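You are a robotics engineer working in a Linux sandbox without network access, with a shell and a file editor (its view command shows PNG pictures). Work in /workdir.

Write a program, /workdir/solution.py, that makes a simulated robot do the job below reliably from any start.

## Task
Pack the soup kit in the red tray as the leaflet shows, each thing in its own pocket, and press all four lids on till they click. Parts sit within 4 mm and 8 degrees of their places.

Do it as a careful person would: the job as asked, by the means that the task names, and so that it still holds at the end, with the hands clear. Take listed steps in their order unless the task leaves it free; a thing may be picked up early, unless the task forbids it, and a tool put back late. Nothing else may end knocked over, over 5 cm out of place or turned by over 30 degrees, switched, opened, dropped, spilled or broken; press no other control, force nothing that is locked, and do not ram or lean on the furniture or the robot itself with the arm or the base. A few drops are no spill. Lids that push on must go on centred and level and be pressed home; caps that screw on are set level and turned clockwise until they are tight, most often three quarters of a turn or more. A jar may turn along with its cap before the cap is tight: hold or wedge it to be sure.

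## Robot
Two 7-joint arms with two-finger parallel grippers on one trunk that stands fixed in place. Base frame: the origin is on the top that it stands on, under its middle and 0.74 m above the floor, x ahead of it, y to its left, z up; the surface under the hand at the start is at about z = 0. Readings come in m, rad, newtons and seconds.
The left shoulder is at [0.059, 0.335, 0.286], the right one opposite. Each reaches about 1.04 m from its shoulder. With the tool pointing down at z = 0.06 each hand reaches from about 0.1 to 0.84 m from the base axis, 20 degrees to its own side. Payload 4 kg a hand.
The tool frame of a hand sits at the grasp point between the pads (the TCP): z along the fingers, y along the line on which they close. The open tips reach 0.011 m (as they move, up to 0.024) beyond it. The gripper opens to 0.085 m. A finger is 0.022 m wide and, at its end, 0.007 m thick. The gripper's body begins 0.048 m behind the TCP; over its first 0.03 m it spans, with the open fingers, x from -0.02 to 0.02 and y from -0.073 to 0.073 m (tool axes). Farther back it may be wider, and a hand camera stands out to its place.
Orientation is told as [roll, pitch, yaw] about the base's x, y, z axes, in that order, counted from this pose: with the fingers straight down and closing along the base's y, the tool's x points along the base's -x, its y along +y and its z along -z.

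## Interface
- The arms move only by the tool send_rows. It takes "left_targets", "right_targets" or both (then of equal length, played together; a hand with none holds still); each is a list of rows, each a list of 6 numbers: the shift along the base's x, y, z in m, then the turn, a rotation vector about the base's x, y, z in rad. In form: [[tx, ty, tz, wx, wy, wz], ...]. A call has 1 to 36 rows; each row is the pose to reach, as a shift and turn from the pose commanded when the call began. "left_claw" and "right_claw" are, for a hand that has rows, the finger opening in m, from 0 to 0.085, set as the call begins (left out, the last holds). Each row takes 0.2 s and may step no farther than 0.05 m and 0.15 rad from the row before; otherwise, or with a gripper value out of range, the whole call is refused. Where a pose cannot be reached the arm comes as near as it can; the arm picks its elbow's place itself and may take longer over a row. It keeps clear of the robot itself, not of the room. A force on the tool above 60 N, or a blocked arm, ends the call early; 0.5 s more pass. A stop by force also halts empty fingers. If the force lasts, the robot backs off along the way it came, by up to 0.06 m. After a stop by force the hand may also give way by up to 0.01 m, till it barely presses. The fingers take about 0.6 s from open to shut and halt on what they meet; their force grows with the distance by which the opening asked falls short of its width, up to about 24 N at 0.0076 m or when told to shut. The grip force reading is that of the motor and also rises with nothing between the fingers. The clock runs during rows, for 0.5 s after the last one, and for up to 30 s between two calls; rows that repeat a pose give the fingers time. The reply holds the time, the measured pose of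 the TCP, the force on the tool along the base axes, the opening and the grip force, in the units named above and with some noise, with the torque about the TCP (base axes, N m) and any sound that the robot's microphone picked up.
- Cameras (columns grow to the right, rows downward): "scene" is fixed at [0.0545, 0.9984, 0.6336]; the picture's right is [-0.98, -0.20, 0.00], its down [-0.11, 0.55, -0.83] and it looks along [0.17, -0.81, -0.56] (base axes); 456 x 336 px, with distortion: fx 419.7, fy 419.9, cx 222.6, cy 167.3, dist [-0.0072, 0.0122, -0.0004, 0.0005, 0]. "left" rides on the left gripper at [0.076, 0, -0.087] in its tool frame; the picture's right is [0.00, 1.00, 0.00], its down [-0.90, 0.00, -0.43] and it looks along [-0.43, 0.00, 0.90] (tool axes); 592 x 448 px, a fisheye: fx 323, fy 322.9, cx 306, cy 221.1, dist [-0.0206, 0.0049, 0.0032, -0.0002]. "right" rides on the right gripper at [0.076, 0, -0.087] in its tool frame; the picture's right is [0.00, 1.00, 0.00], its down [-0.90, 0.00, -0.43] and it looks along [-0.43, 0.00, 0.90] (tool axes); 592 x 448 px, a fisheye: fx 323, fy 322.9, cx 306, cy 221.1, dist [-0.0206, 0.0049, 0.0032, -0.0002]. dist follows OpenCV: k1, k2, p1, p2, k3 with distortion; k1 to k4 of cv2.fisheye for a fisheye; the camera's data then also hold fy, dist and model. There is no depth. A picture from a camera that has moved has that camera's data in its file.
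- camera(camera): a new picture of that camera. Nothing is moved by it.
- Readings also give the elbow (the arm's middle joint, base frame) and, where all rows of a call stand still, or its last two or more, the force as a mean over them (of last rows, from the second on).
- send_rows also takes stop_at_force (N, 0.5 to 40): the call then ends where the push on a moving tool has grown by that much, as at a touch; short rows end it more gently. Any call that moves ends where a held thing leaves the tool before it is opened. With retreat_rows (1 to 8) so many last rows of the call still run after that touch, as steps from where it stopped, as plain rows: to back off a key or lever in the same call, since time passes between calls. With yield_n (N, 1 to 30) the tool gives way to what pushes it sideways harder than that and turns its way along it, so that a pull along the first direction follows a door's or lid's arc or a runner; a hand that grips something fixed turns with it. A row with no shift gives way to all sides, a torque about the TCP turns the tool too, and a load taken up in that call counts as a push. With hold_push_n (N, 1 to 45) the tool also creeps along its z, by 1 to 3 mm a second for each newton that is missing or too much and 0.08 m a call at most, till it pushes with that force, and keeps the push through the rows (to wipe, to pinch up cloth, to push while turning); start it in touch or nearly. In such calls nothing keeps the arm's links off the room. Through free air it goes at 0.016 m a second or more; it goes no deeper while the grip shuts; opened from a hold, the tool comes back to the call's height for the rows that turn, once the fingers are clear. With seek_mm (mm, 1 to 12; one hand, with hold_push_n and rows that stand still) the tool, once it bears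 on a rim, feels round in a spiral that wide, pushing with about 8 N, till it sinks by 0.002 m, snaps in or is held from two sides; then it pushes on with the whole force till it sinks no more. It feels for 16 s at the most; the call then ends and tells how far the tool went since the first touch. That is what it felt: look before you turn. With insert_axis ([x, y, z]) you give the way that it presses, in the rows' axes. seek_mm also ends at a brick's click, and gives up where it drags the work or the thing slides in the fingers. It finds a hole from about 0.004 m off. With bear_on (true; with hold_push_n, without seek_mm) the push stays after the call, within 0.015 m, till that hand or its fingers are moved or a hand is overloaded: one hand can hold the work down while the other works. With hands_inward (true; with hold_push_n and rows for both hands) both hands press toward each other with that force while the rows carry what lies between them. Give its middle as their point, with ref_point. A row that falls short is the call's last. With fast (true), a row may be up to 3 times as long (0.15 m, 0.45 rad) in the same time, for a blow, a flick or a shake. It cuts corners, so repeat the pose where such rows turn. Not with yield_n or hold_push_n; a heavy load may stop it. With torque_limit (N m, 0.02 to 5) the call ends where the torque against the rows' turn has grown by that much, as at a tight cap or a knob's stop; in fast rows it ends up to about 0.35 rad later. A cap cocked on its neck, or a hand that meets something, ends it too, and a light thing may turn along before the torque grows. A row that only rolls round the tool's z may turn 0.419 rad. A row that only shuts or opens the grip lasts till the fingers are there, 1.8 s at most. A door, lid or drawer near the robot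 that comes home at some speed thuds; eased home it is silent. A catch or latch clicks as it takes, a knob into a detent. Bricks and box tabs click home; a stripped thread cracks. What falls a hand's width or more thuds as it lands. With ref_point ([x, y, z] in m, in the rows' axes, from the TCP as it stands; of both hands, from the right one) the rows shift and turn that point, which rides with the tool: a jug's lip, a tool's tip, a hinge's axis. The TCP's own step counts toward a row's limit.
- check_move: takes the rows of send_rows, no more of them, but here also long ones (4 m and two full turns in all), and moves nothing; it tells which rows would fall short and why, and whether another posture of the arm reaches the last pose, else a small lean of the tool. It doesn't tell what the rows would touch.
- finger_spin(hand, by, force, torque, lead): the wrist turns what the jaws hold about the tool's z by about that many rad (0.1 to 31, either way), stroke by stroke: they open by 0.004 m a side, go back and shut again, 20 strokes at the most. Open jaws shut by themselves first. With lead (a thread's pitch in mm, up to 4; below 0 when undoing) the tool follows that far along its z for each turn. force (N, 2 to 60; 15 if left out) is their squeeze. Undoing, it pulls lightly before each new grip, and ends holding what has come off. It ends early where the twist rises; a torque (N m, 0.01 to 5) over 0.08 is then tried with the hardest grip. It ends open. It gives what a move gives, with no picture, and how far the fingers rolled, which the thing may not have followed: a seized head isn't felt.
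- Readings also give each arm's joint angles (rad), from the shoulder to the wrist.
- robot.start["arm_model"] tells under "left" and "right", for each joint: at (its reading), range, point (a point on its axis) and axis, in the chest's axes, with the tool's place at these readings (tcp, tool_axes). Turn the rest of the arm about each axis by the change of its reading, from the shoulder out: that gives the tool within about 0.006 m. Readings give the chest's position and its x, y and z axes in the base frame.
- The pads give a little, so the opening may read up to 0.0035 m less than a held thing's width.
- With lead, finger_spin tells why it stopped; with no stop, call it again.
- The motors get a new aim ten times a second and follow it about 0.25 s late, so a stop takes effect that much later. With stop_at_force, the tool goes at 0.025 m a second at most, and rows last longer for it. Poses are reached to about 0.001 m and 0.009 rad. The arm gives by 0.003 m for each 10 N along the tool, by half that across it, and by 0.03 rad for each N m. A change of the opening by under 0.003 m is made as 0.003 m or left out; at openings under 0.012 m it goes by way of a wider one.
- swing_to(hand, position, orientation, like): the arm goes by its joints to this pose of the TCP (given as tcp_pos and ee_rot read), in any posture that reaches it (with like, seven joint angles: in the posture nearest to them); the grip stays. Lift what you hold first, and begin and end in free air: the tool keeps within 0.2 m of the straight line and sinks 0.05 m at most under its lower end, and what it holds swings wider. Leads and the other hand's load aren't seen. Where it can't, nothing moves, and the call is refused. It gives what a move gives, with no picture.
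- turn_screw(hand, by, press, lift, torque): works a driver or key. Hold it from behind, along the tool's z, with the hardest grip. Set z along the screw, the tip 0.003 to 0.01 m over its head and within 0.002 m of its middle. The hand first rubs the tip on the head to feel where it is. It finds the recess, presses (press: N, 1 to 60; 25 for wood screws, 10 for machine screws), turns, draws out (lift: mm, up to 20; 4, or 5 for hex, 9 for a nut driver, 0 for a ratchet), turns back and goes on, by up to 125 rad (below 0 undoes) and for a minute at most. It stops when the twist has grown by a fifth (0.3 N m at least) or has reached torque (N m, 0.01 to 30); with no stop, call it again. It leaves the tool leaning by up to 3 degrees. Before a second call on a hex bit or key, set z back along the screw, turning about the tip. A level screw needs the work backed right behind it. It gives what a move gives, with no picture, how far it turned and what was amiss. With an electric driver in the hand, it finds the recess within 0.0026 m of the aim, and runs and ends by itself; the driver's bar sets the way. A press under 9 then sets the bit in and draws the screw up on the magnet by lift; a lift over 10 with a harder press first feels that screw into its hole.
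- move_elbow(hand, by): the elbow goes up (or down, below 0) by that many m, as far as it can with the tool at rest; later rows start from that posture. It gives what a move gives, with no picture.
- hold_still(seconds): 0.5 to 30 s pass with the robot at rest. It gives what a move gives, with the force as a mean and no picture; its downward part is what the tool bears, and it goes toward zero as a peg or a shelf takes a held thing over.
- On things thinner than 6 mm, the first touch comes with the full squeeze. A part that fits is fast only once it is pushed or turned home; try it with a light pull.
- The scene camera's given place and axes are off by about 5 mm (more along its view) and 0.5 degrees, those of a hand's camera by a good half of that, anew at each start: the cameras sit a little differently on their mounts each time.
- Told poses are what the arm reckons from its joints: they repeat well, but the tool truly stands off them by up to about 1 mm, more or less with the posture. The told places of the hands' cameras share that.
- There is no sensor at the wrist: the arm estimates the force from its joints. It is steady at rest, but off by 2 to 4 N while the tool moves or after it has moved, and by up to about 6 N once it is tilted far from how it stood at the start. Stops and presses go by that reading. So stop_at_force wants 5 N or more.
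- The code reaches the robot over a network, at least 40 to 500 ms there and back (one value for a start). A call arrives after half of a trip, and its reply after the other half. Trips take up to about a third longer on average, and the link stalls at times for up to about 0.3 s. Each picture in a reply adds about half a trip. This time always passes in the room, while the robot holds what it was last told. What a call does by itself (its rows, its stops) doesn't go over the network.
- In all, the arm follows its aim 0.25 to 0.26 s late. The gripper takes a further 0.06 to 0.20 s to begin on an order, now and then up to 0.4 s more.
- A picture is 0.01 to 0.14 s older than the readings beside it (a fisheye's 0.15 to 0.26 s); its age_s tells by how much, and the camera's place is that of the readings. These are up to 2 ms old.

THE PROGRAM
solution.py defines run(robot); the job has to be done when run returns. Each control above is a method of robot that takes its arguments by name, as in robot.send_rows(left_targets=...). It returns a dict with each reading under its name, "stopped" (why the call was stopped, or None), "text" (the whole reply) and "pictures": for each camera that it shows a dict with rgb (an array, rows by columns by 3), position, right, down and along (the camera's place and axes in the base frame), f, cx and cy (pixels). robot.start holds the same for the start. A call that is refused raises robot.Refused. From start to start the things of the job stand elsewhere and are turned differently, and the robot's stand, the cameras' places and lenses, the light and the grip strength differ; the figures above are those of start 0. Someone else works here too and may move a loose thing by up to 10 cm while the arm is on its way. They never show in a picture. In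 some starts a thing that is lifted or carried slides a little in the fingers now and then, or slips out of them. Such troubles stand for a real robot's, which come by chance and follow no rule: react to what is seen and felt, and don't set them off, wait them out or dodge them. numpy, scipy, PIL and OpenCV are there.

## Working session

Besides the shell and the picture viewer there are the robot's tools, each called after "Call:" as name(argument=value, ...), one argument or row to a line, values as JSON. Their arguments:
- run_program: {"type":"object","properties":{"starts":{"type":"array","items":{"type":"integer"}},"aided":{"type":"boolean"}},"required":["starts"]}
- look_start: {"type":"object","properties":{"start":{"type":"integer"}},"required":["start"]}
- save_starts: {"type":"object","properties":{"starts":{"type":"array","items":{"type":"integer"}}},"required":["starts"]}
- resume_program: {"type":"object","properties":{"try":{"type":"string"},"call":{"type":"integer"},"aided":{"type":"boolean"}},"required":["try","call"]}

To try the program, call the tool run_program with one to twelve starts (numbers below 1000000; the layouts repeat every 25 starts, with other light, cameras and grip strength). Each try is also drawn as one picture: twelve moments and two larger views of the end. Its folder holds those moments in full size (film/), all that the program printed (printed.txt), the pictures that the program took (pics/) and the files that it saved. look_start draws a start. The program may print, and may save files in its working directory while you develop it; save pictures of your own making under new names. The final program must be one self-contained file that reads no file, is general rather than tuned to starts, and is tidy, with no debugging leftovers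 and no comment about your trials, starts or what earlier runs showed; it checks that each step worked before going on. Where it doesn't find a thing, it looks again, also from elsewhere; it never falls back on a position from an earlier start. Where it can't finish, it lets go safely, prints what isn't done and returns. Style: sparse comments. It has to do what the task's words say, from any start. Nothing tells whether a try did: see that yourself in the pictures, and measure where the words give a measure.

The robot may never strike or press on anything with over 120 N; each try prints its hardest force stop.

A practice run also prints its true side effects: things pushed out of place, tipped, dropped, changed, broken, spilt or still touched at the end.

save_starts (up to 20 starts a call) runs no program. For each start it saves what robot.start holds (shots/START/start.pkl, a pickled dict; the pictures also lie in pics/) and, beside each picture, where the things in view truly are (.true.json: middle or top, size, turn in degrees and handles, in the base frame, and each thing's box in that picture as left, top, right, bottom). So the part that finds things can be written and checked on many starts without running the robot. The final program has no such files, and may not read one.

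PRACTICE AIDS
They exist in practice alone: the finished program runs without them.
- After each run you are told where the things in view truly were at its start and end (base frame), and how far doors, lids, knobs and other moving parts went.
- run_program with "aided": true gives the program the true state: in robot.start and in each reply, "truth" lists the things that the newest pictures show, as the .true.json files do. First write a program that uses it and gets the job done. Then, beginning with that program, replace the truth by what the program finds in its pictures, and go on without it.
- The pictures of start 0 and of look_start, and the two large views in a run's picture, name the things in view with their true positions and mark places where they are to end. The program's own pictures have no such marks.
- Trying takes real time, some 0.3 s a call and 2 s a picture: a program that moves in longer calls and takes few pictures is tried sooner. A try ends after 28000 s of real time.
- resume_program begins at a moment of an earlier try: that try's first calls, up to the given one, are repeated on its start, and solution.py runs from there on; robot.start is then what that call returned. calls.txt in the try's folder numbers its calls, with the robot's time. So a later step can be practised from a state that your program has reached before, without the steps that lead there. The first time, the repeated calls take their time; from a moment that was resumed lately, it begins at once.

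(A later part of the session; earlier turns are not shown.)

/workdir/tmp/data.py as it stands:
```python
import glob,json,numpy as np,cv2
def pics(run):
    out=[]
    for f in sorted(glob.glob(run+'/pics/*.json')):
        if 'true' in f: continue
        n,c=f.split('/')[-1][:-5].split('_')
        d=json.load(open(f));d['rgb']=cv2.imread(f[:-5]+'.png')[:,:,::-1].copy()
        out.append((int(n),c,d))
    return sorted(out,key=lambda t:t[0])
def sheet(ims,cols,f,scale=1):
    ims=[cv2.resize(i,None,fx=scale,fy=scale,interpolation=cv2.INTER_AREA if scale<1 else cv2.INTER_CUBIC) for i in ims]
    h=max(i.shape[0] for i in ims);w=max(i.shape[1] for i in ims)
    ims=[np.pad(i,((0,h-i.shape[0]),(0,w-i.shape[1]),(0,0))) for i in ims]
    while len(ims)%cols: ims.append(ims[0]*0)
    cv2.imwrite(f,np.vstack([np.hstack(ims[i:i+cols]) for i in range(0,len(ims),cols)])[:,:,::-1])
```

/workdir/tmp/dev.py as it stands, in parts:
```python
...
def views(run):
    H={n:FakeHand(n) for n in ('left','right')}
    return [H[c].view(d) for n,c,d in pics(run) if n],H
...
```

```bash
cd /workdir && cat tmp/dbg.py tmp/mk.py tmp/ed.py tmp/dev.py tmp/off.py
```

```text
# ---- dev logging
import time as _time, traceback as _tb, pickle as _pk
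_L = open("log.txt", "w")
_S = {"t": 0, "n": 0, "truth": {}, "depth": 0}
np.set_printoptions(precision=1, suppress=True, linewidth=200)
def _log(*a):
    print("%4d %6.1f" % (_S["n"], _S["t"]), " " * _S["depth"], *a, file=_L, flush=True)
def _fmt(x):
    if isinstance(x, Thing): return "<%s %s tilt %.0f yaw %.0f s%.2f>" % (x.kind.name, x.pos * 1000, np.degrees(x.tilt), np.degrees(heading(x.axes)), x.score)
    if isinstance(x, Grasp): return "<%s off %s pitch %.0f>" % (x.hand.name, x.offset * 1000, np.degrees(slant(x.axes)))
    if isinstance(x, Hand): return x.name
    if isinstance(x, View): return "view"
    if isinstance(x, np.ndarray) and x.shape == (3, 3): return "ax(yaw %.0f slant %.0f)" % (np.degrees(heading(x @ DOWN_TOOL)), np.degrees(slant(x)))
    if isinstance(x, np.ndarray): return str(x * 1000) if x.size < 8 else "arr"
    if isinstance(x, (list, tuple)): return "[" + ", ".join(map(_fmt, x[:4])) + ("..." if len(x) > 4 else "") + "]"
    if isinstance(x, float): return "%.4f" % x
    return str(x)
def _wrap(owner, name, after=None):
    f = owner[name] if isinstance(owner, dict) else getattr(owner, name)
    def g(*a, **k):
        args = a if isinstance(owner, dict) else a[1:]
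        if not after: _log(name, *map(_fmt, args))
        _S["depth"] += 1; c = _time.process_time()
        try: r = f(*a, **k)
        finally: _S["depth"] -= 1
        if after: _log(name, after(r, *a), "cpu %.1f" % (_time.process_time() - c) if _time.process_time() - c > 2 else "")
        return r
    owner.__setitem__(name, g) if isinstance(owner, dict) else setattr(owner, name, g)
def _state(h): return "at %s %s F %s open %.1f/%.1fN" % (h.pos * 1000, _fmt(h.axes), h.force, h.opening * 1000, h.pinch)
for _n in "survey transfer pick set_aside put_in press_on let_go inspect inspect_all recover use turn_over".split():
    _wrap(Packer, _n)
for _n in "plan bring".split():
    _wrap(Packer, _n, lambda r, *a: _fmt(r))
_wrap(Packer, "locate", lambda r, s, t, *a: _fmt(t) + _true(t))
_wrap(Packer, "track_tray", lambda r, s, *a: "%.1f %.1f %.2f" % (s.world.tray[0] * 1000, s.world.tray[1] * 1000, np.degrees(s.world.tray[2])))
_wrap(Hand, "lower", lambda r, s, p, *a: "%s to %s %s" % (r, p * 1000, _state(s)))
_wrap(Hand, "grip", lambda r, s, o: "%.1f -> %s" % (o * 1000, _state(s)))
_wrap(Hand, "settle", lambda r, s, p, *a: "err %s" % ((s.pos - p) * 1000))
_fit0 = fit
def fit(thing, views, *a, **k):
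    r = _fit0(thing, views, *a, **k)
    import sys
    who = sys._getframe(1).f_code.co_name
    if who not in ("judge", "find_mat"): _log("fit in", who, _fmt(r), "moved", (r.pos - thing.pos) * 1000, "colour %.2f" % colour_miss(r, views), _true(r))
    return r
def _true(t):
    T = [(length(np.array(p) - t.pos), n, p) for n, p in _S["truth"].values()]
    if not T: return ""
    d, n, p = min(T)
    return " | true %s %s" % (n, (np.array(p) - t.pos) * 1000) if d < 0.03 else ""
_detect0 = World.detect
def _detect(self, *a):
    r = _detect0(self, *a)
    if a[1] is not AREA:
        if r: _log("  strays", *map(_fmt, r))
        return r
    _log("  found", len(self.loose + r), "of", len(a[2]) + 1, " ".join("%s(%d,%d,%d)%s%.2f" % ("".join(w[:2] for w in t.kind.name.split()), *t.pos * 1000, "t%d " % np.degrees(t.tilt) if t.tilt > .05 else "", t.score) for t in self.loose + r))
    import pickle
    pickle.dump(dict(tray=self.tray, mat=self.mat, cloth=self.cloth, packed=self.packed, leaf=(self.leaflet.pos, self.leaflet.axes), loose=[(t.kind.name, t.pos, t.axes) for t in self.loose + r]), open("world%d.pkl" % _S["n"], "wb"))
    return r
World.detect = _detect
class _Robot:
    def __init__(s, r): s.r = r; s.start = r.start; s.Refused = r.Refused
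    def __getattr__(s, name):
        def call(**k):
            _S["n"] += 1
            try: rep = getattr(s.r, name)(**k)
            except s.Refused as e:
                _log("REFUSED", name, e); raise
            _S["t"] = rep.get("t", _S["t"])
            if rep.get("truth") and name == "camera":
                _S["all"] = [{k: o.get(k) for k in ("name", "centre", "yaw", "tilt")} for o in rep["truth"]]
                _S["truth"] = {i: (o["name"], o.get("centre")) for i, o in enumerate(rep["truth"]) if isinstance(o, dict) and (o.get("centre"))}
            g = _P[0].held if _P else None
            if g and rep.get("truth") and name == "send_rows":
                n_ = g.hand.name; ax = Rotation.from_euler("xyz", rep[n_ + "_ee_rot"]).as_matrix() @ DOWN_TOOL
                c = np.array(rep[n_ + "_tcp_pos"]) + ax @ g.offset
                o = min(rep["truth"], key=lambda o: length(np.array(o["centre"]) - c)); d = (np.array(o["centre"]) - c) @ ax * 1000
                if length(d) < 20 and length(d - _S.get("slide", 0 * d)) > 2: _log("SLIDE", o["name"], d, "tilt", o["tilt"]); _S["slide"] = d
            if not g: _S.pop("slide", None)
            if rep.get("stopped") and "as much as was asked" not in rep["stopped"]: _log("STOPPED", rep["stopped"])
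            if rep.get("heard"): _log("HEARD", rep["heard"])
            extra = [l for l in rep["text"].splitlines() if l.strip() and not l.startswith(("t:", "left_", "right_", "chest")) and "joints allow" not in l]
            if extra and name not in ("camera", "move_elbow"): print(_S["n"], name, extra, file=_X, flush=True)
            return rep
        return call
_X = open("texts.txt", "w")
import json as _json
_V = open("views.jsonl", "w")
_look0 = Hand.look
def _look(h):
    v = _look0(h)
    print(_json.dumps(dict(n=_S["n"], hand=h.name, pos=h.pos.tolist(), axes=h.axes.tolist(), opening=float(h.opening), gain=h.gain.tolist(), mount=h.mount.tolist(), truth=_S.get("all"),
          held=_P[0].held and [_P[0].held.kind.name, _P[0].held.offset.tolist(), _P[0].held.axes.tolist()])), file=_V, flush=True)
    g = _P[0].held
    if g and _S["truth"]:
        c = h.pos + h.axes @ g.offset
        d, n, p = min((length(np.array(p) - c), n, p) for n, p in _S["truth"].values())
        if d < 0.02: _log("held", n, "true offset in tool", (np.array(p) - c) @ h.axes * 1000, "open %.1f" % (h.opening * 1000))
    return v
Hand.look = _look
_P = []
_init0 = Packer.__init__
def _init(s, r):
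    _init0(s, r); _P.append(s)
    if "_resume" in globals(): _resume(s)
Packer.__init__ = _init
_print0 = print
_run0 = run
def run(robot):
    globals()["print"] = lambda *a, **k: _print0(*a, **k) if "file" in k else (_print0(_S["n"], *a), _log("PRINT", *a))
    try: _run0(_Robot(robot))
    except Exception:
        _log(_tb.format_exc()); _print0(_tb.format_exc()[-600:])
    _print0("calls", _S["n"], "t", _S["t"], "cpu %.0f" % _time.process_time())
# python3 tmp/mk.py [extra.py]  -> solution.py
import sys,glob
s=''.join(open(f).read()+'\n\n' for f in sorted(glob.glob('/workdir/src/[a-y]_*.py'))).rstrip()+'\n'
for f in sys.argv[1:]: s+='\n\n'+open(f).read()
open('/workdir/solution.py','w').write(s)
def sub(f,a,b,n=1):
    f='/workdir/'+f
    s=open(f).read(); assert s.count(a)>=1,(f,a); open(f,'w').write(s.replace(a,b) if n==0 else s.replace(a,b,n))
A,B,C,D,E,F=('src/%s.py'%n for n in 'a_base b_hand c_things d_world e_plan f_job'.split());G='tmp/dbg.py'
import sys,glob,types,numpy as np,cv2
sys.path.insert(0,'/workdir/tmp')
from data import pics,sheet
from tab import things as truth
def source(): return ''.join(open(f).read()+'\n\n' for f in sorted(glob.glob('/workdir/src/[a-y]_*.py'))).rstrip()+'\n'
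S=types.ModuleType('S');sys.modules['S']=S
open('/workdir/tmp/_S.py','w').write(source())
exec(compile(source(),'/workdir/tmp/_S.py','exec'),S.__dict__)
CAMAX=np.array([[0,1,0],[-0.9028,0,-0.43],[-0.43,0,0.9028]])
class FakeHand:
    def __init__(s,n): s.name=n;s.mount=np.zeros(7);s.gain=np.ones(3);s.opening=0.085
    def view(s,d,opening=0.085):
        A=np.array([d['right'],d['down'],d['along']]);s.axes=A.T@CAMAX;s.pos=np.array(d['position'])-s.axes@S.CAMERA_AT;s.opening=opening
        return S.View(d,s)
RUNS={int(r.split('start')[1]):r for r in glob.glob('/workdir/runs/00[78]_start*')}
def survey(s):
    H={n:FakeHand(n) for n in ('left','right')}
    V=[H[c].view(d) for n,c,d in pics(RUNS[s]) if n]
    t0=S.find_tray(V)
    T=[]
    for n,idx in (('right',(2,3,4,5,6)),('left',(10,11,12,13))):
        T.append(S.fit_tray([V[i] for i in idx],t0,True))
    for v in V: v.mount(v.hand.mount)
    return V,H,t0,T
def u8(a): return np.clip(a,0,255).astype('u1')
def top(a): return np.ascontiguousarray(a[::-1,::-1])
RUNS2={int(r.split('start')[1]):r for r in glob.glob('/workdir/runs/015_start*')}
def views(run):
    H={n:FakeHand(n) for n in ('left','right')}
    return [H[c].view(d) for n,c,d in pics(run) if n],H
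KN={'black soup ball':'BLACK_BALL','white fish ball':'WHITE_BALL','small lime':'LIME','braised quail egg':'EGG','fried tofu piece':'TOFU','dumpling':'DUMPLING','white seasoning pot':'WHITE_POT','yellow seasoning pot':'YELLOW_POT','blue seasoning pot':'BLUE_POT','pot lid':'POT_LID'}
KN={k:getattr(S,v) for k,v in KN.items()}
np.set_printoptions(precision=2,suppress=True,linewidth=200)
def survey2(s):
    V,H=views(RUNS2[s]);t0=S.find_tray(V[:7])
    T=[S.fit_tray([V[i] for i in idx],t0,True) for idx in (range(7,15),range(15,23))]
    for v in V: v.mount(v.hand.mount)
    return V,H,t0,T
def anysurvey(s): return survey2(s) if s in RUNS2 else survey(s)
def draw(im,proj,th,col=(255,255,0),eye=None):
    p,t,w=S.outline(th.kind,th.pos[None],th.axes[None],th.pos+S.UP*5 if eye is None else eye)
    for u in proj(p[0][w[0]>0]): cv2.circle(im,tuple(np.round(u).astype(int)),0,col,-1)
def topview(V,things,f=2,G=None):
    G=G or S.Grid((0.02,-0.42),(0.65,0.68),0.002/f)
    rgb,seen=G.mosaic(V,0.02);im=top(u8(rgb))
    pr=lambda p:(np.array(im.shape[:2])-1-(p[...,:2]-G.lo)/G.step)[...,::-1]
    for t in things:
        draw(im,pr,t);cv2.putText(im,'%s %.2f %d'%(''.join(w[:2] for w in t.kind.name.split()),t.score,np.degrees(t.tilt)),tuple((pr(t.pos)+[-30,-25]).astype(int)),0,.4,(0,0,255))
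    return im
import json,os,pickle
def shots(run):
    """call number -> picture file"""
    f=sorted((p for p in glob.glob(run+'/pics/*.png') if not os.path.basename(p).startswith('000')),key=lambda p:int(os.path.basename(p).split('_')[0]))
    calls=[int(l.split()[0]) for l in open(run+'/calls.txt') if l.split()[-1]=='camera']
    return dict(zip(calls[-len(f):],f))
def pic(f):
    d=json.load(open(f[:-4]+'.json'));d['rgb']=cv2.imread(f)[:,:,::-1].copy();return d
class Run:
    def __init__(s,run):
        s.run=run if '/' in str(run) else glob.glob('/workdir/runs/%03d_*'%int(run))[0]
        s.f=shots(s.run);s.H={n:FakeHand(n) for n in ('left','right')};s.meta={}
        if os.path.exists(s.run+'/views.jsonl'):
            s.meta={m['n']:m for m in map(json.loads,open(s.run+'/views.jsonl'))}
            s.f=dict(zip(s.meta,list(s.f.values())[-len(s.meta):]))
            for m in s.meta.values(): s.H[m['hand']].mount=np.array(m['mount'])
        else:
            c=list(s.f);V=[s.view(n) for n in c[:27]];t0=S.find_tray(V[:7])
            for a in (V[7:15],V[15:23]): s.tray=S.fit_tray(a,t0,True)
    def view(s,n,opening=0.085):
        f=s.f[n];h=s.H[f.split('_')[-1][:-4]];d=pic(f)
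        if n in s.meta:
            m=s.meta[n];h.pos,h.axes,h.opening,h.gain=np.array(m['pos']),np.array(m['axes']),m['opening'],np.array(m['gain']);v=S.View(d,h)
            v.truth=m.get('truth')
        else: v=h.view(d,opening)
        v.raw=d['rgb'];return v
def crop(v,pos,r=50,z=4,things=()):
    c=np.round(v.project(np.array(pos))).astype(int)
    im=np.pad(v.raw,((200,200),(200,200),(0,0)))[c[1]+200-r:c[1]+200+r,c[0]+200-r:c[0]+200+r]
    im=np.ascontiguousarray(cv2.resize(im,None,fx=z,fy=z,interpolation=cv2.INTER_CUBIC))
    for t in things: draw(im,lambda p:(v.project(p)-c+r+0.5)*z-0.5,t,eye=v.pos)
    return im
# offsets of the packed things from a tray pose fitted to the truth: python3 tmp/off.py run [all]
import sys,json,numpy as np
from scipy.optimize import least_squares
P={'white seasoning pot':[(48,74)],'yellow seasoning pot':[(48,16)],'blue seasoning pot':[(48,-42)],'white fish ball':[(-60,84),(-60,42),(-60,0)],
'black soup ball':[(-18,84),(-18,42),(-18,0)],'fried tofu piece':[(-58,-84),(-58,-42)],'dumpling':[(-12,-84),(-12,-42)],'small lime':[(31,-86)],'braised quail egg':[(65,-86)]}
def offsets(T):
    T=[(n,np.array(c[:2])*1000) for n,c in T if n in P]
    def res(x):
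        R=np.array([[np.cos(x[2]),-np.sin(x[2])],[np.sin(x[2]),np.cos(x[2])]])
        out=[]
        for n,c in T:
            d=(c-x[:2])@R-np.array(P[n]); out.append(d[np.hypot(*d.T).argmin()])
        return np.array(out)
    w=np.array([0 if 'egg' in n else 1 for n,c in T])[:,None]
    x0=np.r_[[c for n,c in T if n=='yellow seasoning pot'][0]-(48,16),0]
    x=least_squares(lambda x:(res(x)*w).ravel(),x0,loss='soft_l1').x
    return x,[(n,d) for (n,c),d in zip(T,res(x))]
if __name__=='__main__':
  for run in sys.argv[1:]:
    last=None
    L=[json.loads(l) for l in open(f'/workdir/runs/{run}/views.jsonl')]
    for v in L:
        T=[(o['name'],o['centre']) for o in v['truth'] or []]
        if sum(n in P for n,c in T)<15: continue
        x,o=offsets(T)
        if max(np.hypot(*d) for n,d in o)>8: continue
        e=[d for n,d in o if 'egg' in n][0]; t=[(q['tilt'],q['yaw']) for q in v['truth'] if 'egg' in q['name']][0]
        s='%s tray %.1f %.1f %.2f egg %s %.1f tilt %s worst other %s'%(run,x[0],x[1],np.degrees(x[2]),e.round(1),np.hypot(*e),t,max((round(np.hypot(*d),1),n) for n,d in o if 'egg' not in n))
        if s!=last: print(v['n'],s)
        last=s
```

```bash
cd /workdir && cat tmp/r3.py tmp/sil.py tmp/sil4.py tmp/sil5.py; ls runs | tail -20
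```

```text
def _work(self):
    self.survey(0 * UP)
    for thing in [t for t in self.world.loose if t.kind.form == "ball"]:
        try:
            grasp, pick, direct = self.plan(thing, [k for k, p in enumerate(POCKETS) if p[0] is thing.kind][0], self.hands())
            self.use(grasp.hand)
            self.hand.grip(spread(thing.kind, False))
            self.locate(thing, pick[1])
            for side in ring(6):
                toward = unit(UP + 1.15 * side)
                v = self.look_at(thing.pos, toward)
                _log("BALL", thing.kind.name, list(thing.pos.round(5).tolist()), "miss %.0f" % np.degrees(np.arccos(unit(v.pos - thing.pos) @ toward)), "dist %.0f" % (1000 * length(v.pos - thing.pos)))
        except Trouble as t:
            print("Trouble", t)
Packer.work = _work
def _run0(robot): Packer(robot).work()
from dev import *
import re
def ballsets(run):
    R=Run(run);out=[];cur=None
    for l in open(run+'/log.txt'):
        if ' locate <' in l: cur=None;top=max(n for n in R.meta if n<=int(l.split()[0]))
        m=re.match(r'\s*(\d+).*BALL (.*) \[(.*)\] miss',l)
        if m:
            if cur is None:
                cur=dict(name=m[2],pos=np.array(eval(m[3])),ns=[top]);out.append(cur)
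            cur['ns'].append(int(m[1]))
    for c in out:
        c['views']=[R.view(n) for n in c['ns']]
        o=min(c['views'][0].truth,key=lambda o:np.linalg.norm(o['centre']-c['pos']));c['tilt']=o['tilt'];c['yaw']=o['yaw'];c['run']=run.split('start')[1]
        c['kind']=[k for k in KN.values() if k.name==c['name']][0]
    return out
if __name__=='__main__':
    rows=[]
    for s in (1,9,18,21,22,4,14):
        for c in ballsets('/workdir/runs/045_start%d'%s):
            if c['tilt']>3:
                ims=[crop(v,c['pos'],r=40,z=2) for v in c['views']]
                cv2.putText(ims[0],'%s t%d'%(s,c['tilt']),(2,12),0,.4,(255,255,0))
                rows.append(np.hstack(ims+[0*ims[0]]*(7-len(ims))))
    cv2.imwrite('o.png',np.vstack(rows)[:,:,::-1])
from sil import *
import pickle,os
def radii(v,pos,R0,N=72):
    pos=pos.copy()
    for it in range(3):
        ray=S.unit(pos-v.pos);a=S.unit(np.cross(ray,[0.6,0.8,0]));b=np.cross(ray,a)
        u=S.ring(N)[:,:1]*a+S.ring(N)[:,1:2]*b
        s=R0/np.linalg.norm(pos-v.pos);u=u*np.sqrt(1-s*s)-ray*s
        r=R0+np.arange(-0.003,0.0026,0.0001)
        rgb=S.sample(v.rgb,v.project(pos+r[None,:,None]*u[:,None]))
        rgb=(np.roll(rgb,1,0)+2*rgb+np.roll(rgb,-1,0))/4
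        t=np.sqrt(rgb)@S.OPPONENTS*[1,2.5,2.5]
        g=np.linalg.norm(t[:,6:]-t[:,:-6],axis=2)
        k=g.argmax(1)
        w=np.clip(g-g.max(1,keepdims=True)*0.6,0,None)*(abs(np.arange(g.shape[1])-k[:,None])<10)
        rr=w@r[3:-3]/w.sum(1)
        A=np.c_[S.ring(N)[:,:2],np.ones(N)];W=np.ones(N)
        for _ in range(10):
            x=np.linalg.lstsq(A*W[:,None],rr*W,rcond=None)[0];W=1/np.sqrt(1+((rr-A@x)/0.0002)**2)
        pos=pos+x[0]*a+x[1]*b
    return u,rr-A@x,g.max(1),pos,x[2]
def tri(views,ps):
    M=np.array([np.eye(3)-np.outer(*[S.unit(p-v.pos)]*2) for v,p in zip(views,ps)])
    x=np.linalg.solve(M.sum(0),np.einsum('nij,nj',M,np.array(ps)))
    return x,np.sqrt(np.mean([S.length(m@(p-x))**2 for m,p in zip(M,ps)]))
if __name__=='__main__':
  for s in (1,9,18,21,22,4,14):
    for c in ballsets('/workdir/runs/045_start%d'%s):
        r=[radii(v,c['pos'],c['kind'].half[0]) for v in c['views']]
        x,e=tri(c['views'],[q[3] for q in r])
        print(s,c['name'].ljust(10),c['views'][0].hand.name[0],'t%3d'%c['tilt'],'z %.2f'%((x[2]-c['pos'][2]+c['kind'].half[2])*1000),'res %.2f'%(e*1000),'R %.2f'%(1000*np.mean([q[4] for q in r])),(c['pos']*1000).round())
from sil4 import *
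def cands(tilts=(0,44,76,108,143),N=36):
    out=[(0,0)]+[(t,a) for t in tilts[1:] for a in np.arange(N)*360/N]
    t,a=np.radians(out).T
    return np.array(out),-np.c_[np.sin(t)*np.cos(a),np.sin(t)*np.sin(a),np.cos(t)]
def costs(P,kind,n,alpha=26,prol=0.0,sig=0.00025):
    tot=0
    A=np.c_[S.ring(72)[:,:2],np.ones(72)]
    for u,r,g,pos,R in P:
        c=n@u.T
        # silhouette of a clipped sphere
        ray=S.unit(u.mean(0));e=S.unit(u-u.mean(0))
        dl=np.arcsin(np.clip(n@ray,-1,1))[:,None]-np.arcsin(np.linalg.norm(u.mean(0)))
        m=S.unit(n-np.outer(n@ray,ray))
        half=np.arccos(np.clip(np.cos(np.radians(alpha))/np.cos(dl),-1,1))
        depth=1-np.cos(np.clip(np.radians(alpha)-abs(dl),0,None))
        phi=np.arccos(np.clip(m@e.T,-1,1))
        model=-R*depth*np.clip(1-(phi/(half+1e-6))**2,0,None)+R*prol*c**2
        d=r-model;W=np.ones(d.shape)
        for _ in range(4):
            x=np.linalg.solve(np.einsum('ki,ia,ib->kab',W,A,A),((W*d)@A)[...,None])[...,0];res=d-x@A.T;W=1/(1+(res/sig)**2)
        tot=tot+np.log1p((res/sig)**2).sum(1)
    return tot
if __name__=='__main__':
  C=[c for s in (1,9,18,21,22,4,14) for c in ballsets('/workdir/runs/045_start%d'%s) if c['kind'] in (S.EGG,S.LIME)]
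  for c in C: c['P']=[radii(v,c['pos'],c['kind'].half[0]) for v in c['views']]
  ta,n=cands()
  for alpha,prol in ((26,0.035),(30,0.045)):
    for c in C:
        k=costs(c['P'],c['kind'],n,alpha,prol*(c['kind'] is S.EGG));k=k[0]-k
        print(c['run'].rjust(2),c['name'].ljust(5),'t%3d'%c['tilt'],' | '.join('%3d: %6.1f az %3d'%(t,k[ta[:,0]==t].max(),ta[ta[:,0]==t][k[ta[:,0]==t].argmax(),1]) for t in (44,76,108,143)))
    print()
040_start6
041_start6
042_start6
043_start12
043_start14
044_start11
044_start13
044_start15
044_start16
044_start19
044_start3
044_start4
044_start9
045_start1
045_start14
045_start18
045_start21
045_start22
045_start4
045_start9
```

View /workdir/start0/pics/000_scene.png

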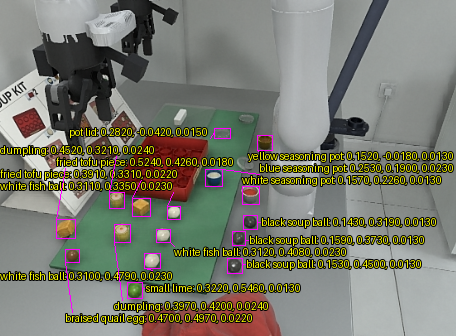

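```bash
cd /workdir && grep -n "PRINT\|STOPPED" runs/044_start*/log.txt | cut -c1-170; echo; python3 - <<'E'
import json,glob
for r in sorted(glob.glob('runs/044_start*')):
    L=[json.loads(l) for l in open(r+'/views.jsonl')]
    for v in L[::-1]:
        T=v['truth'] or []
        if sum('ball' in o['name'] for o in T)==6 and any('egg' in o['name'] for o in T) and any('lime' in o['name'] for o in T):
            print(r[5:],v['n'],[(o['name'].split()[-1][:4],o['tilt']) for o in T if o['tilt']>1]);break
E
head -c 1500 shots/0/pics/000_scene.true.json
```

```text
runs/044_start11/log.txt:677: 935 1615.2  PRINT The kit is packed and all four lids have clicked.
runs/044_start13/log.txt:184: 339  725.6  PRINT Trouble: it found no way there; nothing moved
runs/044_start13/log.txt:741:1068 2172.3  PRINT The kit is packed and all four lids have clicked.
runs/044_start15/log.txt:656: 885 1681.0  PRINT The kit is packed and all four lids have clicked.
runs/044_start16/log.txt:48: 139  307.4    STOPPED stopped in row 3 (left hand): the held thing left the tool; the commanded pose is now the measured one
runs/044_start16/log.txt:49: 139  307.4  PRINT Trouble: stopped in row 3 (left hand): the held thing left the tool; the commanded pose is now the measured one
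runs/044_start16/log.txt:66: 228  525.2  PRINT Trouble: the yellow pot is not where it was
runs/044_start16/log.txt:533: 889 1828.2     STOPPED stopped in row 5 (left hand): the held thing left the tool; the commanded pose is now the measured one
runs/044_start16/log.txt:594: 961 1955.2  PRINT Trouble: the dumpling was missed
runs/044_start16/log.txt:746:1217 2435.9  PRINT The kit is packed and all four lids have clicked.
runs/044_start19/log.txt:175: 288  561.1  PRINT Trouble: the pot lid was missed
runs/044_start19/log.txt:183: 353  692.3  PRINT Trouble: no pot lid is in sight
runs/044_start19/log.txt:697:1034 1928.3  PRINT The kit is packed and all four lids have clicked.
runs/044_start3/log.txt:518: 759 1335.0  PRINT Trouble: the dumpling was missed
runs/044_start3/log.txt:712:1055 1868.7  PRINT The kit is packed and all four lids have clicked.
runs/044_start4/log.txt:685: 927 1855.4  PRINT The kit is packed and all four lids have clicked.
runs/044_start9/log.txt:188: 332  603.2  PRINT Trouble: there is no room to set the pot lid down
runs/044_start9/log.txt:595: 949 1661.0     STOPPED stopped in row 5 (left hand): the held thing left the tool; the commanded pose is now the measured one
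runs/044_start9/log.txt:751:1130 1938.6  PRINT The kit is packed and all four lids have clicked.

044_start11 917 []
044_start13 1051 []
044_start15 867 [('egg', 83)]
044_start16 1183 []
044_start19 1019 []
044_start3 1043 [('lime', 108)]
044_start4 907 [('lime', 44)]
044_start9 1110 [('lime', 76), ('egg', 44)]
{"time_s": 0.0, "things": [{"name": "black soup ball", "centre": [0.153, 0.45, 0.013], "size": [0.028, 0.028, 0.026], "yaw": -70.0, "tilt": 0, "foot_top_z": [0.0, 0.026], "box": [227, 258, 242, 273]}, {"name": "black soup ball", "centre": [0.159, 0.373, 0.013], "size": [0.028, 0.028, 0.026], "yaw": 104.0, "tilt": 0, "foot_top_z": [0.0, 0.026], "box": [232, 231, 245, 245]}, {"name": "black soup ball", "centre": [0.143, 0.319, 0.013], "size": [0.028, 0.028, 0.026], "yaw": 178.0, "tilt": 0, "foot_top_z": [0.0, 0.026], "box": [243, 215, 257, 229]}, {"name": "white fish ball", "centre": [0.311, 0.335, 0.023], "size": [0.028, 0.028, 0.026], "yaw": -89.0, "tilt": 0, "foot_top_z": [0.01, 0.036], "box": [167, 206, 180, 219]}, {"name": "white fish ball", "centre": [0.312, 0.408, 0.023], "size": [0.028, 0.028, 0.026], "yaw": -78.0, "tilt": 0, "foot_top_z": [0.01, 0.036], "box": [156, 229, 170, 242]}, {"name": "white fish ball", "centre": [0.31, 0.479, 0.023], "size": [0.028, 0.028, 0.026], "yaw": -83.0, "tilt": 0, "foot_top_z": [0.01, 0.036], "box": [144, 253, 160, 268]}, {"name": "fried tofu piece", "centre": [0.391, 0.331, 0.022], "size": [0.03, 0.03, 0.024], "yaw": -115.0, "tilt": 0, "foot_top_z": [0.01, 0.034], "box": [132, 198, 150, 216]}, {"name": "fried tofu piece", "centre": [0.524, 0.426, 0.018], "size": [0.03, 0.03, 0.024], "yaw": 16.0, "tilt": 22, "foot_top_z": [0.0, 0.036], "box": [56, 219, 75, 238]}, {"name": "dumpling", "centre": [0.452, 0.321, 0.024], "size":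 [0.03, 0.03,
```

```bash
cd /workdir && awk '/put_in 0/,/transfer 4/' runs/044_start13/log.txt | grep -v "settle\|grip" | cut -c1-200 | head -120
```

```text
 116  282.0   put_in 0
 119  286.2    held white seasoning pot true offset in tool [-0.9 -1.1 -0.9] open 40.4
 119  286.2    fit in check_hold <white pot [353.4  54.9  93.7] tilt 0 yaw -135 s0.65> moved [0.  0.  1.6] colour 0.36  | true white seasoning pot [-1.4  0.1 -0.7]
 119  286.2    track_tray 383.4 71.2 -0.11 
 120  289.3    bring [[431.4 145.1  47.8], ax(yaw -135 slant 0)] 
 121  294.4    lower True to [431.4 145.1  57.8] at [431.4 145.3  57.8] ax(yaw -135 slant 0) F [0.9 0.3 0.1] open 40.4/20.0N 
 122  296.9    lower True to [431.4 145.1  47.8] at [431.2 144.8  47.7] ax(yaw -135 slant 0) F [ 0.6 -1.   1.8] open 40.4/19.6N 
 122  296.9    let_go
 124  301.6    inspect 0
 130  308.4     track_tray 383.4 71.3 -0.06 
 130  308.4     fit in check_pocket <white pot [431.5 144.7  26. ] tilt 0 yaw 90 s0.87> moved [-0.  -0.5  0. ] colour 0.03  | true white seasoning pot [-1.5  0.3 -0. ]
 130  308.4     fit in check_pocket <white pot [431.8 145.1  26.6] tilt 4 yaw 90 s0.90> moved [0.3 0.4 0.6] colour 0.03  | true white seasoning pot [-1.8 -0.1 -0.6]
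 130  308.4  transfer 1
 130  308.4   plan [<left off [ 0.  0. 20.] pitch 0>, [[ 148.8 -171.4   33. ], ax(yaw -105 slant 0)], True] 
 130  308.4   use left
 138  333.0   locate <yellow pot [ 148.  -170.8   13. ] tilt 0 yaw 0 s0.79> | true yellow seasoning pot [ 0.  -0.2  0. ] 
 138  333.0   plan [<left off [ 0.  0. 20.] pitch 0>, [[ 148.  -170.8   33. ], ax(yaw -60 slant 0)], True] 
 138  333.0   pick <yellow pot [ 148.  -170.8   13. ] tilt 0 yaw 0 s0.79> <left off [ 0.  0. 20.] pitch 0> [ 148.  -170.8   33. ] ax(yaw -60 slant 0)
 142  339.2    fit in pick <yellow pot [ 147.7 -170.6   13. ] tilt 0 yaw 0 s0.85> moved [-0.3  0.2  0. ] colour 0.36  | true yellow seasoning pot [ 0.3 -0.4  0. ]
 144  348.1    lower True to [ 148.  -170.8   33. ] at [ 148.  -170.9   32.5] ax(yaw -60 slant 0) F [-0.3 -0.1  0.8] open 53.2/0.1N 
 146  353.0   put_in 1
 151  367.7    held yellow seasoning pot true offset in tool [0.9 0.5 0. ] open 40.4
 151  367.7    fit in check_hold <yellow pot [354.   25.7  92. ] tilt 0 yaw -135 s0.81> moved [ 0.  0. -1.] colour 0.35  | true yellow seasoning pot [1.  0.3 1. ]
 151  367.7    track_tray 382.4 72.4 -0.01 
 153  372.3    bring [[430.4  88.4  47. ], ax(yaw -135 slant 0)] 
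 154  377.4    lower True to [430.4  88.4  57. ] at [430.2  88.7  57. ] ax(yaw -135 slant 0) F [0.8 0.7 0.4] open 40.4/20.4N 
 155  379.9     SLIDE yellow seasoning pot [ 2.5  1.2 -0.4] tilt 9
 155  379.9    lower False to [430.4  88.4  47. ] at [431.3  87.1  49.6] ax(yaw -135 slant 0) F [ 0.8 -1.9  3.7] open 40.4/19.8N 
 155  379.9    let_go
 157  385.2    inspect 1
 165  396.8     track_tray 384.8 73.4 0.21 
 165  396.8     fit in check_pocket <yellow pot [431.7  87.9  26. ] tilt 0 yaw 90 s0.82> moved [-1.  -1.7  0. ] colour 0.37  | true yellow seasoning pot [1.3 1.1 3. ]
 165  396.8     fit in check_pocket <yellow pot [432.5  88.9  27.8] tilt 11 yaw 90 s0.88> moved [0.8 1.  1.8] colour 0.17  | true yellow seasoning pot [0.5 0.1 1.2]
 165  396.8  transfer 2
 165  396.8   plan [<right off [ 0.  0. 20.] pitch 0>, [[244.6 211.1  43. ], ax(yaw 180 slant 0)], True] 
 165  396.8   use right
 172  413.4   locate <blue pot [244.3 211.5  23. ] tilt 0 yaw 0 s0.75> | true blue seasoning pot [-1.3  0.5  0. ] 
 172  413.4   plan [<right off [ 0.  0. 20.] pitch 0>, [[244.3 211.5  43. ], ax(yaw 180 slant 0)], True] 
 172  413.4   pick <blue pot [244.3 211.5  23. ] tilt 0 yaw 0 s0.75> <right off [ 0.  0. 20.] pitch 0> [244.3 211.5  43. ] ax(yaw 180 slant 0)
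 182  426.8    fit in pick <blue pot [244.4 211.3  23. ] tilt 0 yaw 0 s0.76> moved [ 0.1 -0.3  0. ] colour 0.04  | true blue seasoning pot [-1.4  0.7  0. ]
 183  433.2    lower True to [244.3 211.5  43. ] at [244.4 211.5  42.7] ax(yaw -180 slant 0) F [-0.3 -0.4  0.8] open 53.2/0.2N 
 185  437.9   put_in 2
 189  444.1    held blue seasoning pot true offset in tool [-0.7 -0.1 -0.6] open 40.4
 189  444.1    fit in check_hold <blue pot [342.7  14.2  93.5] tilt 0 yaw -150 s0.65> moved [0.  0.  1.1] colour 0.27  | true blue seasoning pot [-0.7 -0.2 -0.5]
 189  444.1    track_tray 385.9 72.6 0.14 
 196  454.4    bring [[434.3  30.9  47.2], ax(yaw -150 slant 0)] 
 197  459.2    lower True to [434.3  30.9  57.2] at [434.4  30.6  57.3] ax(yaw -150 slant 0) F [ 1.2 -1.   1.3] open 40.4/20.1N 
 204  469.2    lower True to [434.3  30.9  47.2] at [434.3  31.2  47.2] ax(yaw -150 slant 0) F [ 0.2 -0.3 -0.3] open 40.4/19.7N 
 204  469.2    let_go
 206  473.8    inspect 2
 213  484.4     track_tray 385.6 72.7 0.13 
 213  484.4     fit in check_pocket <blue pot [434.1  30.4  26. ] tilt 0 yaw 90 s0.88> moved [ 0.3 -0.4  0. ] colour 0.15  | true blue seasoning pot [-1.1  0.6 -0. ]
 213  484.4     fit in check_pocket <blue pot [434.   30.3  25.8] tilt 1 yaw 90 s0.89> moved [-0.1 -0.1 -0.2] colour 0.15  | true blue seasoning pot [-1.   0.7  0.2]
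 213  484.4  transfer 3
 213  484.4   plan [<left off [ 3.   0.  19.4] pitch 0>, [[ 216.7 -125.4   33.9], ax(yaw -90 slant 0)], True] 
 213  484.4   use left
 226  514.3   locate <pot lid [ 214.3 -121.    14.5] tilt 0 yaw 0 s0.63> | true pot lid [-1.3 -0.   0.5] 
 226  514.3   plan [<left off [ 3.   0.  19.4] pitch 0>, [[ 211.4 -121.7   33.9], ax(yaw -165 slant 0)], True] 
 226  514.3   pick <pot lid [ 214.3 -121.    14.5] tilt 0 yaw 0 s0.63> <left off [ 3.   0.  19.4] pitch 0> [ 211.4 -121.7   33.9] ax(yaw -165 slant 0)
 233  525.0    fit in pick <pot lid [ 213.7 -120.7   14.5] tilt 0 yaw 0 s0.72> moved [-0.6  0.3  0. ] colour 0.00  | true pot lid [-0.7 -0.3  0.5]
 234  532.0    lower True to [ 211.4 -121.7   33.9] at [ 211.3 -121.8   34.3] ax(yaw -165 slant 0) F [ 0.8 -0.2  0.8] open 58.0/0.0N 
 236  536.6   press_on 3
 239  541.5    held pot lid true offset in tool [-1.2  0.7 -0.8] open 45.2
 239  541.5    fit in check_hold <pot lid [381.4  95.3 102.4] tilt 0 yaw -135 s0.72> moved [0.  0.  2.2] colour 0.00  | true pot lid [-0.4 -1.3 -1.4]
 239  541.5    fit in aim <white pot [432.6 146.8  26. ] tilt 0 yaw 90 s0.89> moved [-0.9 -0.   0. ] colour 0.02  | true white seasoning pot [-0.6  0.2 -0. ]
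 241  545.5    bring [[430.5 144.7  56.7], ax(yaw -135 slant 0)] 
 242  548.5    lower True to [430.5 144.7  66.7] at [430.3 144.6  66.7] ax(yaw -135 slant 0) F [0.4 0.4 0.7] open 45.2/41.0N 
 244  552.5    lower False to [430.5 144.7  59.7] at [431.3 144.8  62.4] ax(yaw -135 slant 0) F [-0.5 -0.5  6.2] open 45.2/40.2N 
 249  560.6    lower True to [431.5 145.7  59.7] at [432.2 145.6  59.6] ax(yaw -135 slant 0) F [-0.3 -0.2  0.1] open 45.2/40.7N 
 252  565.5    HEARD snap
 252  565.5    let_go
 254  570.9  transfer 4
```

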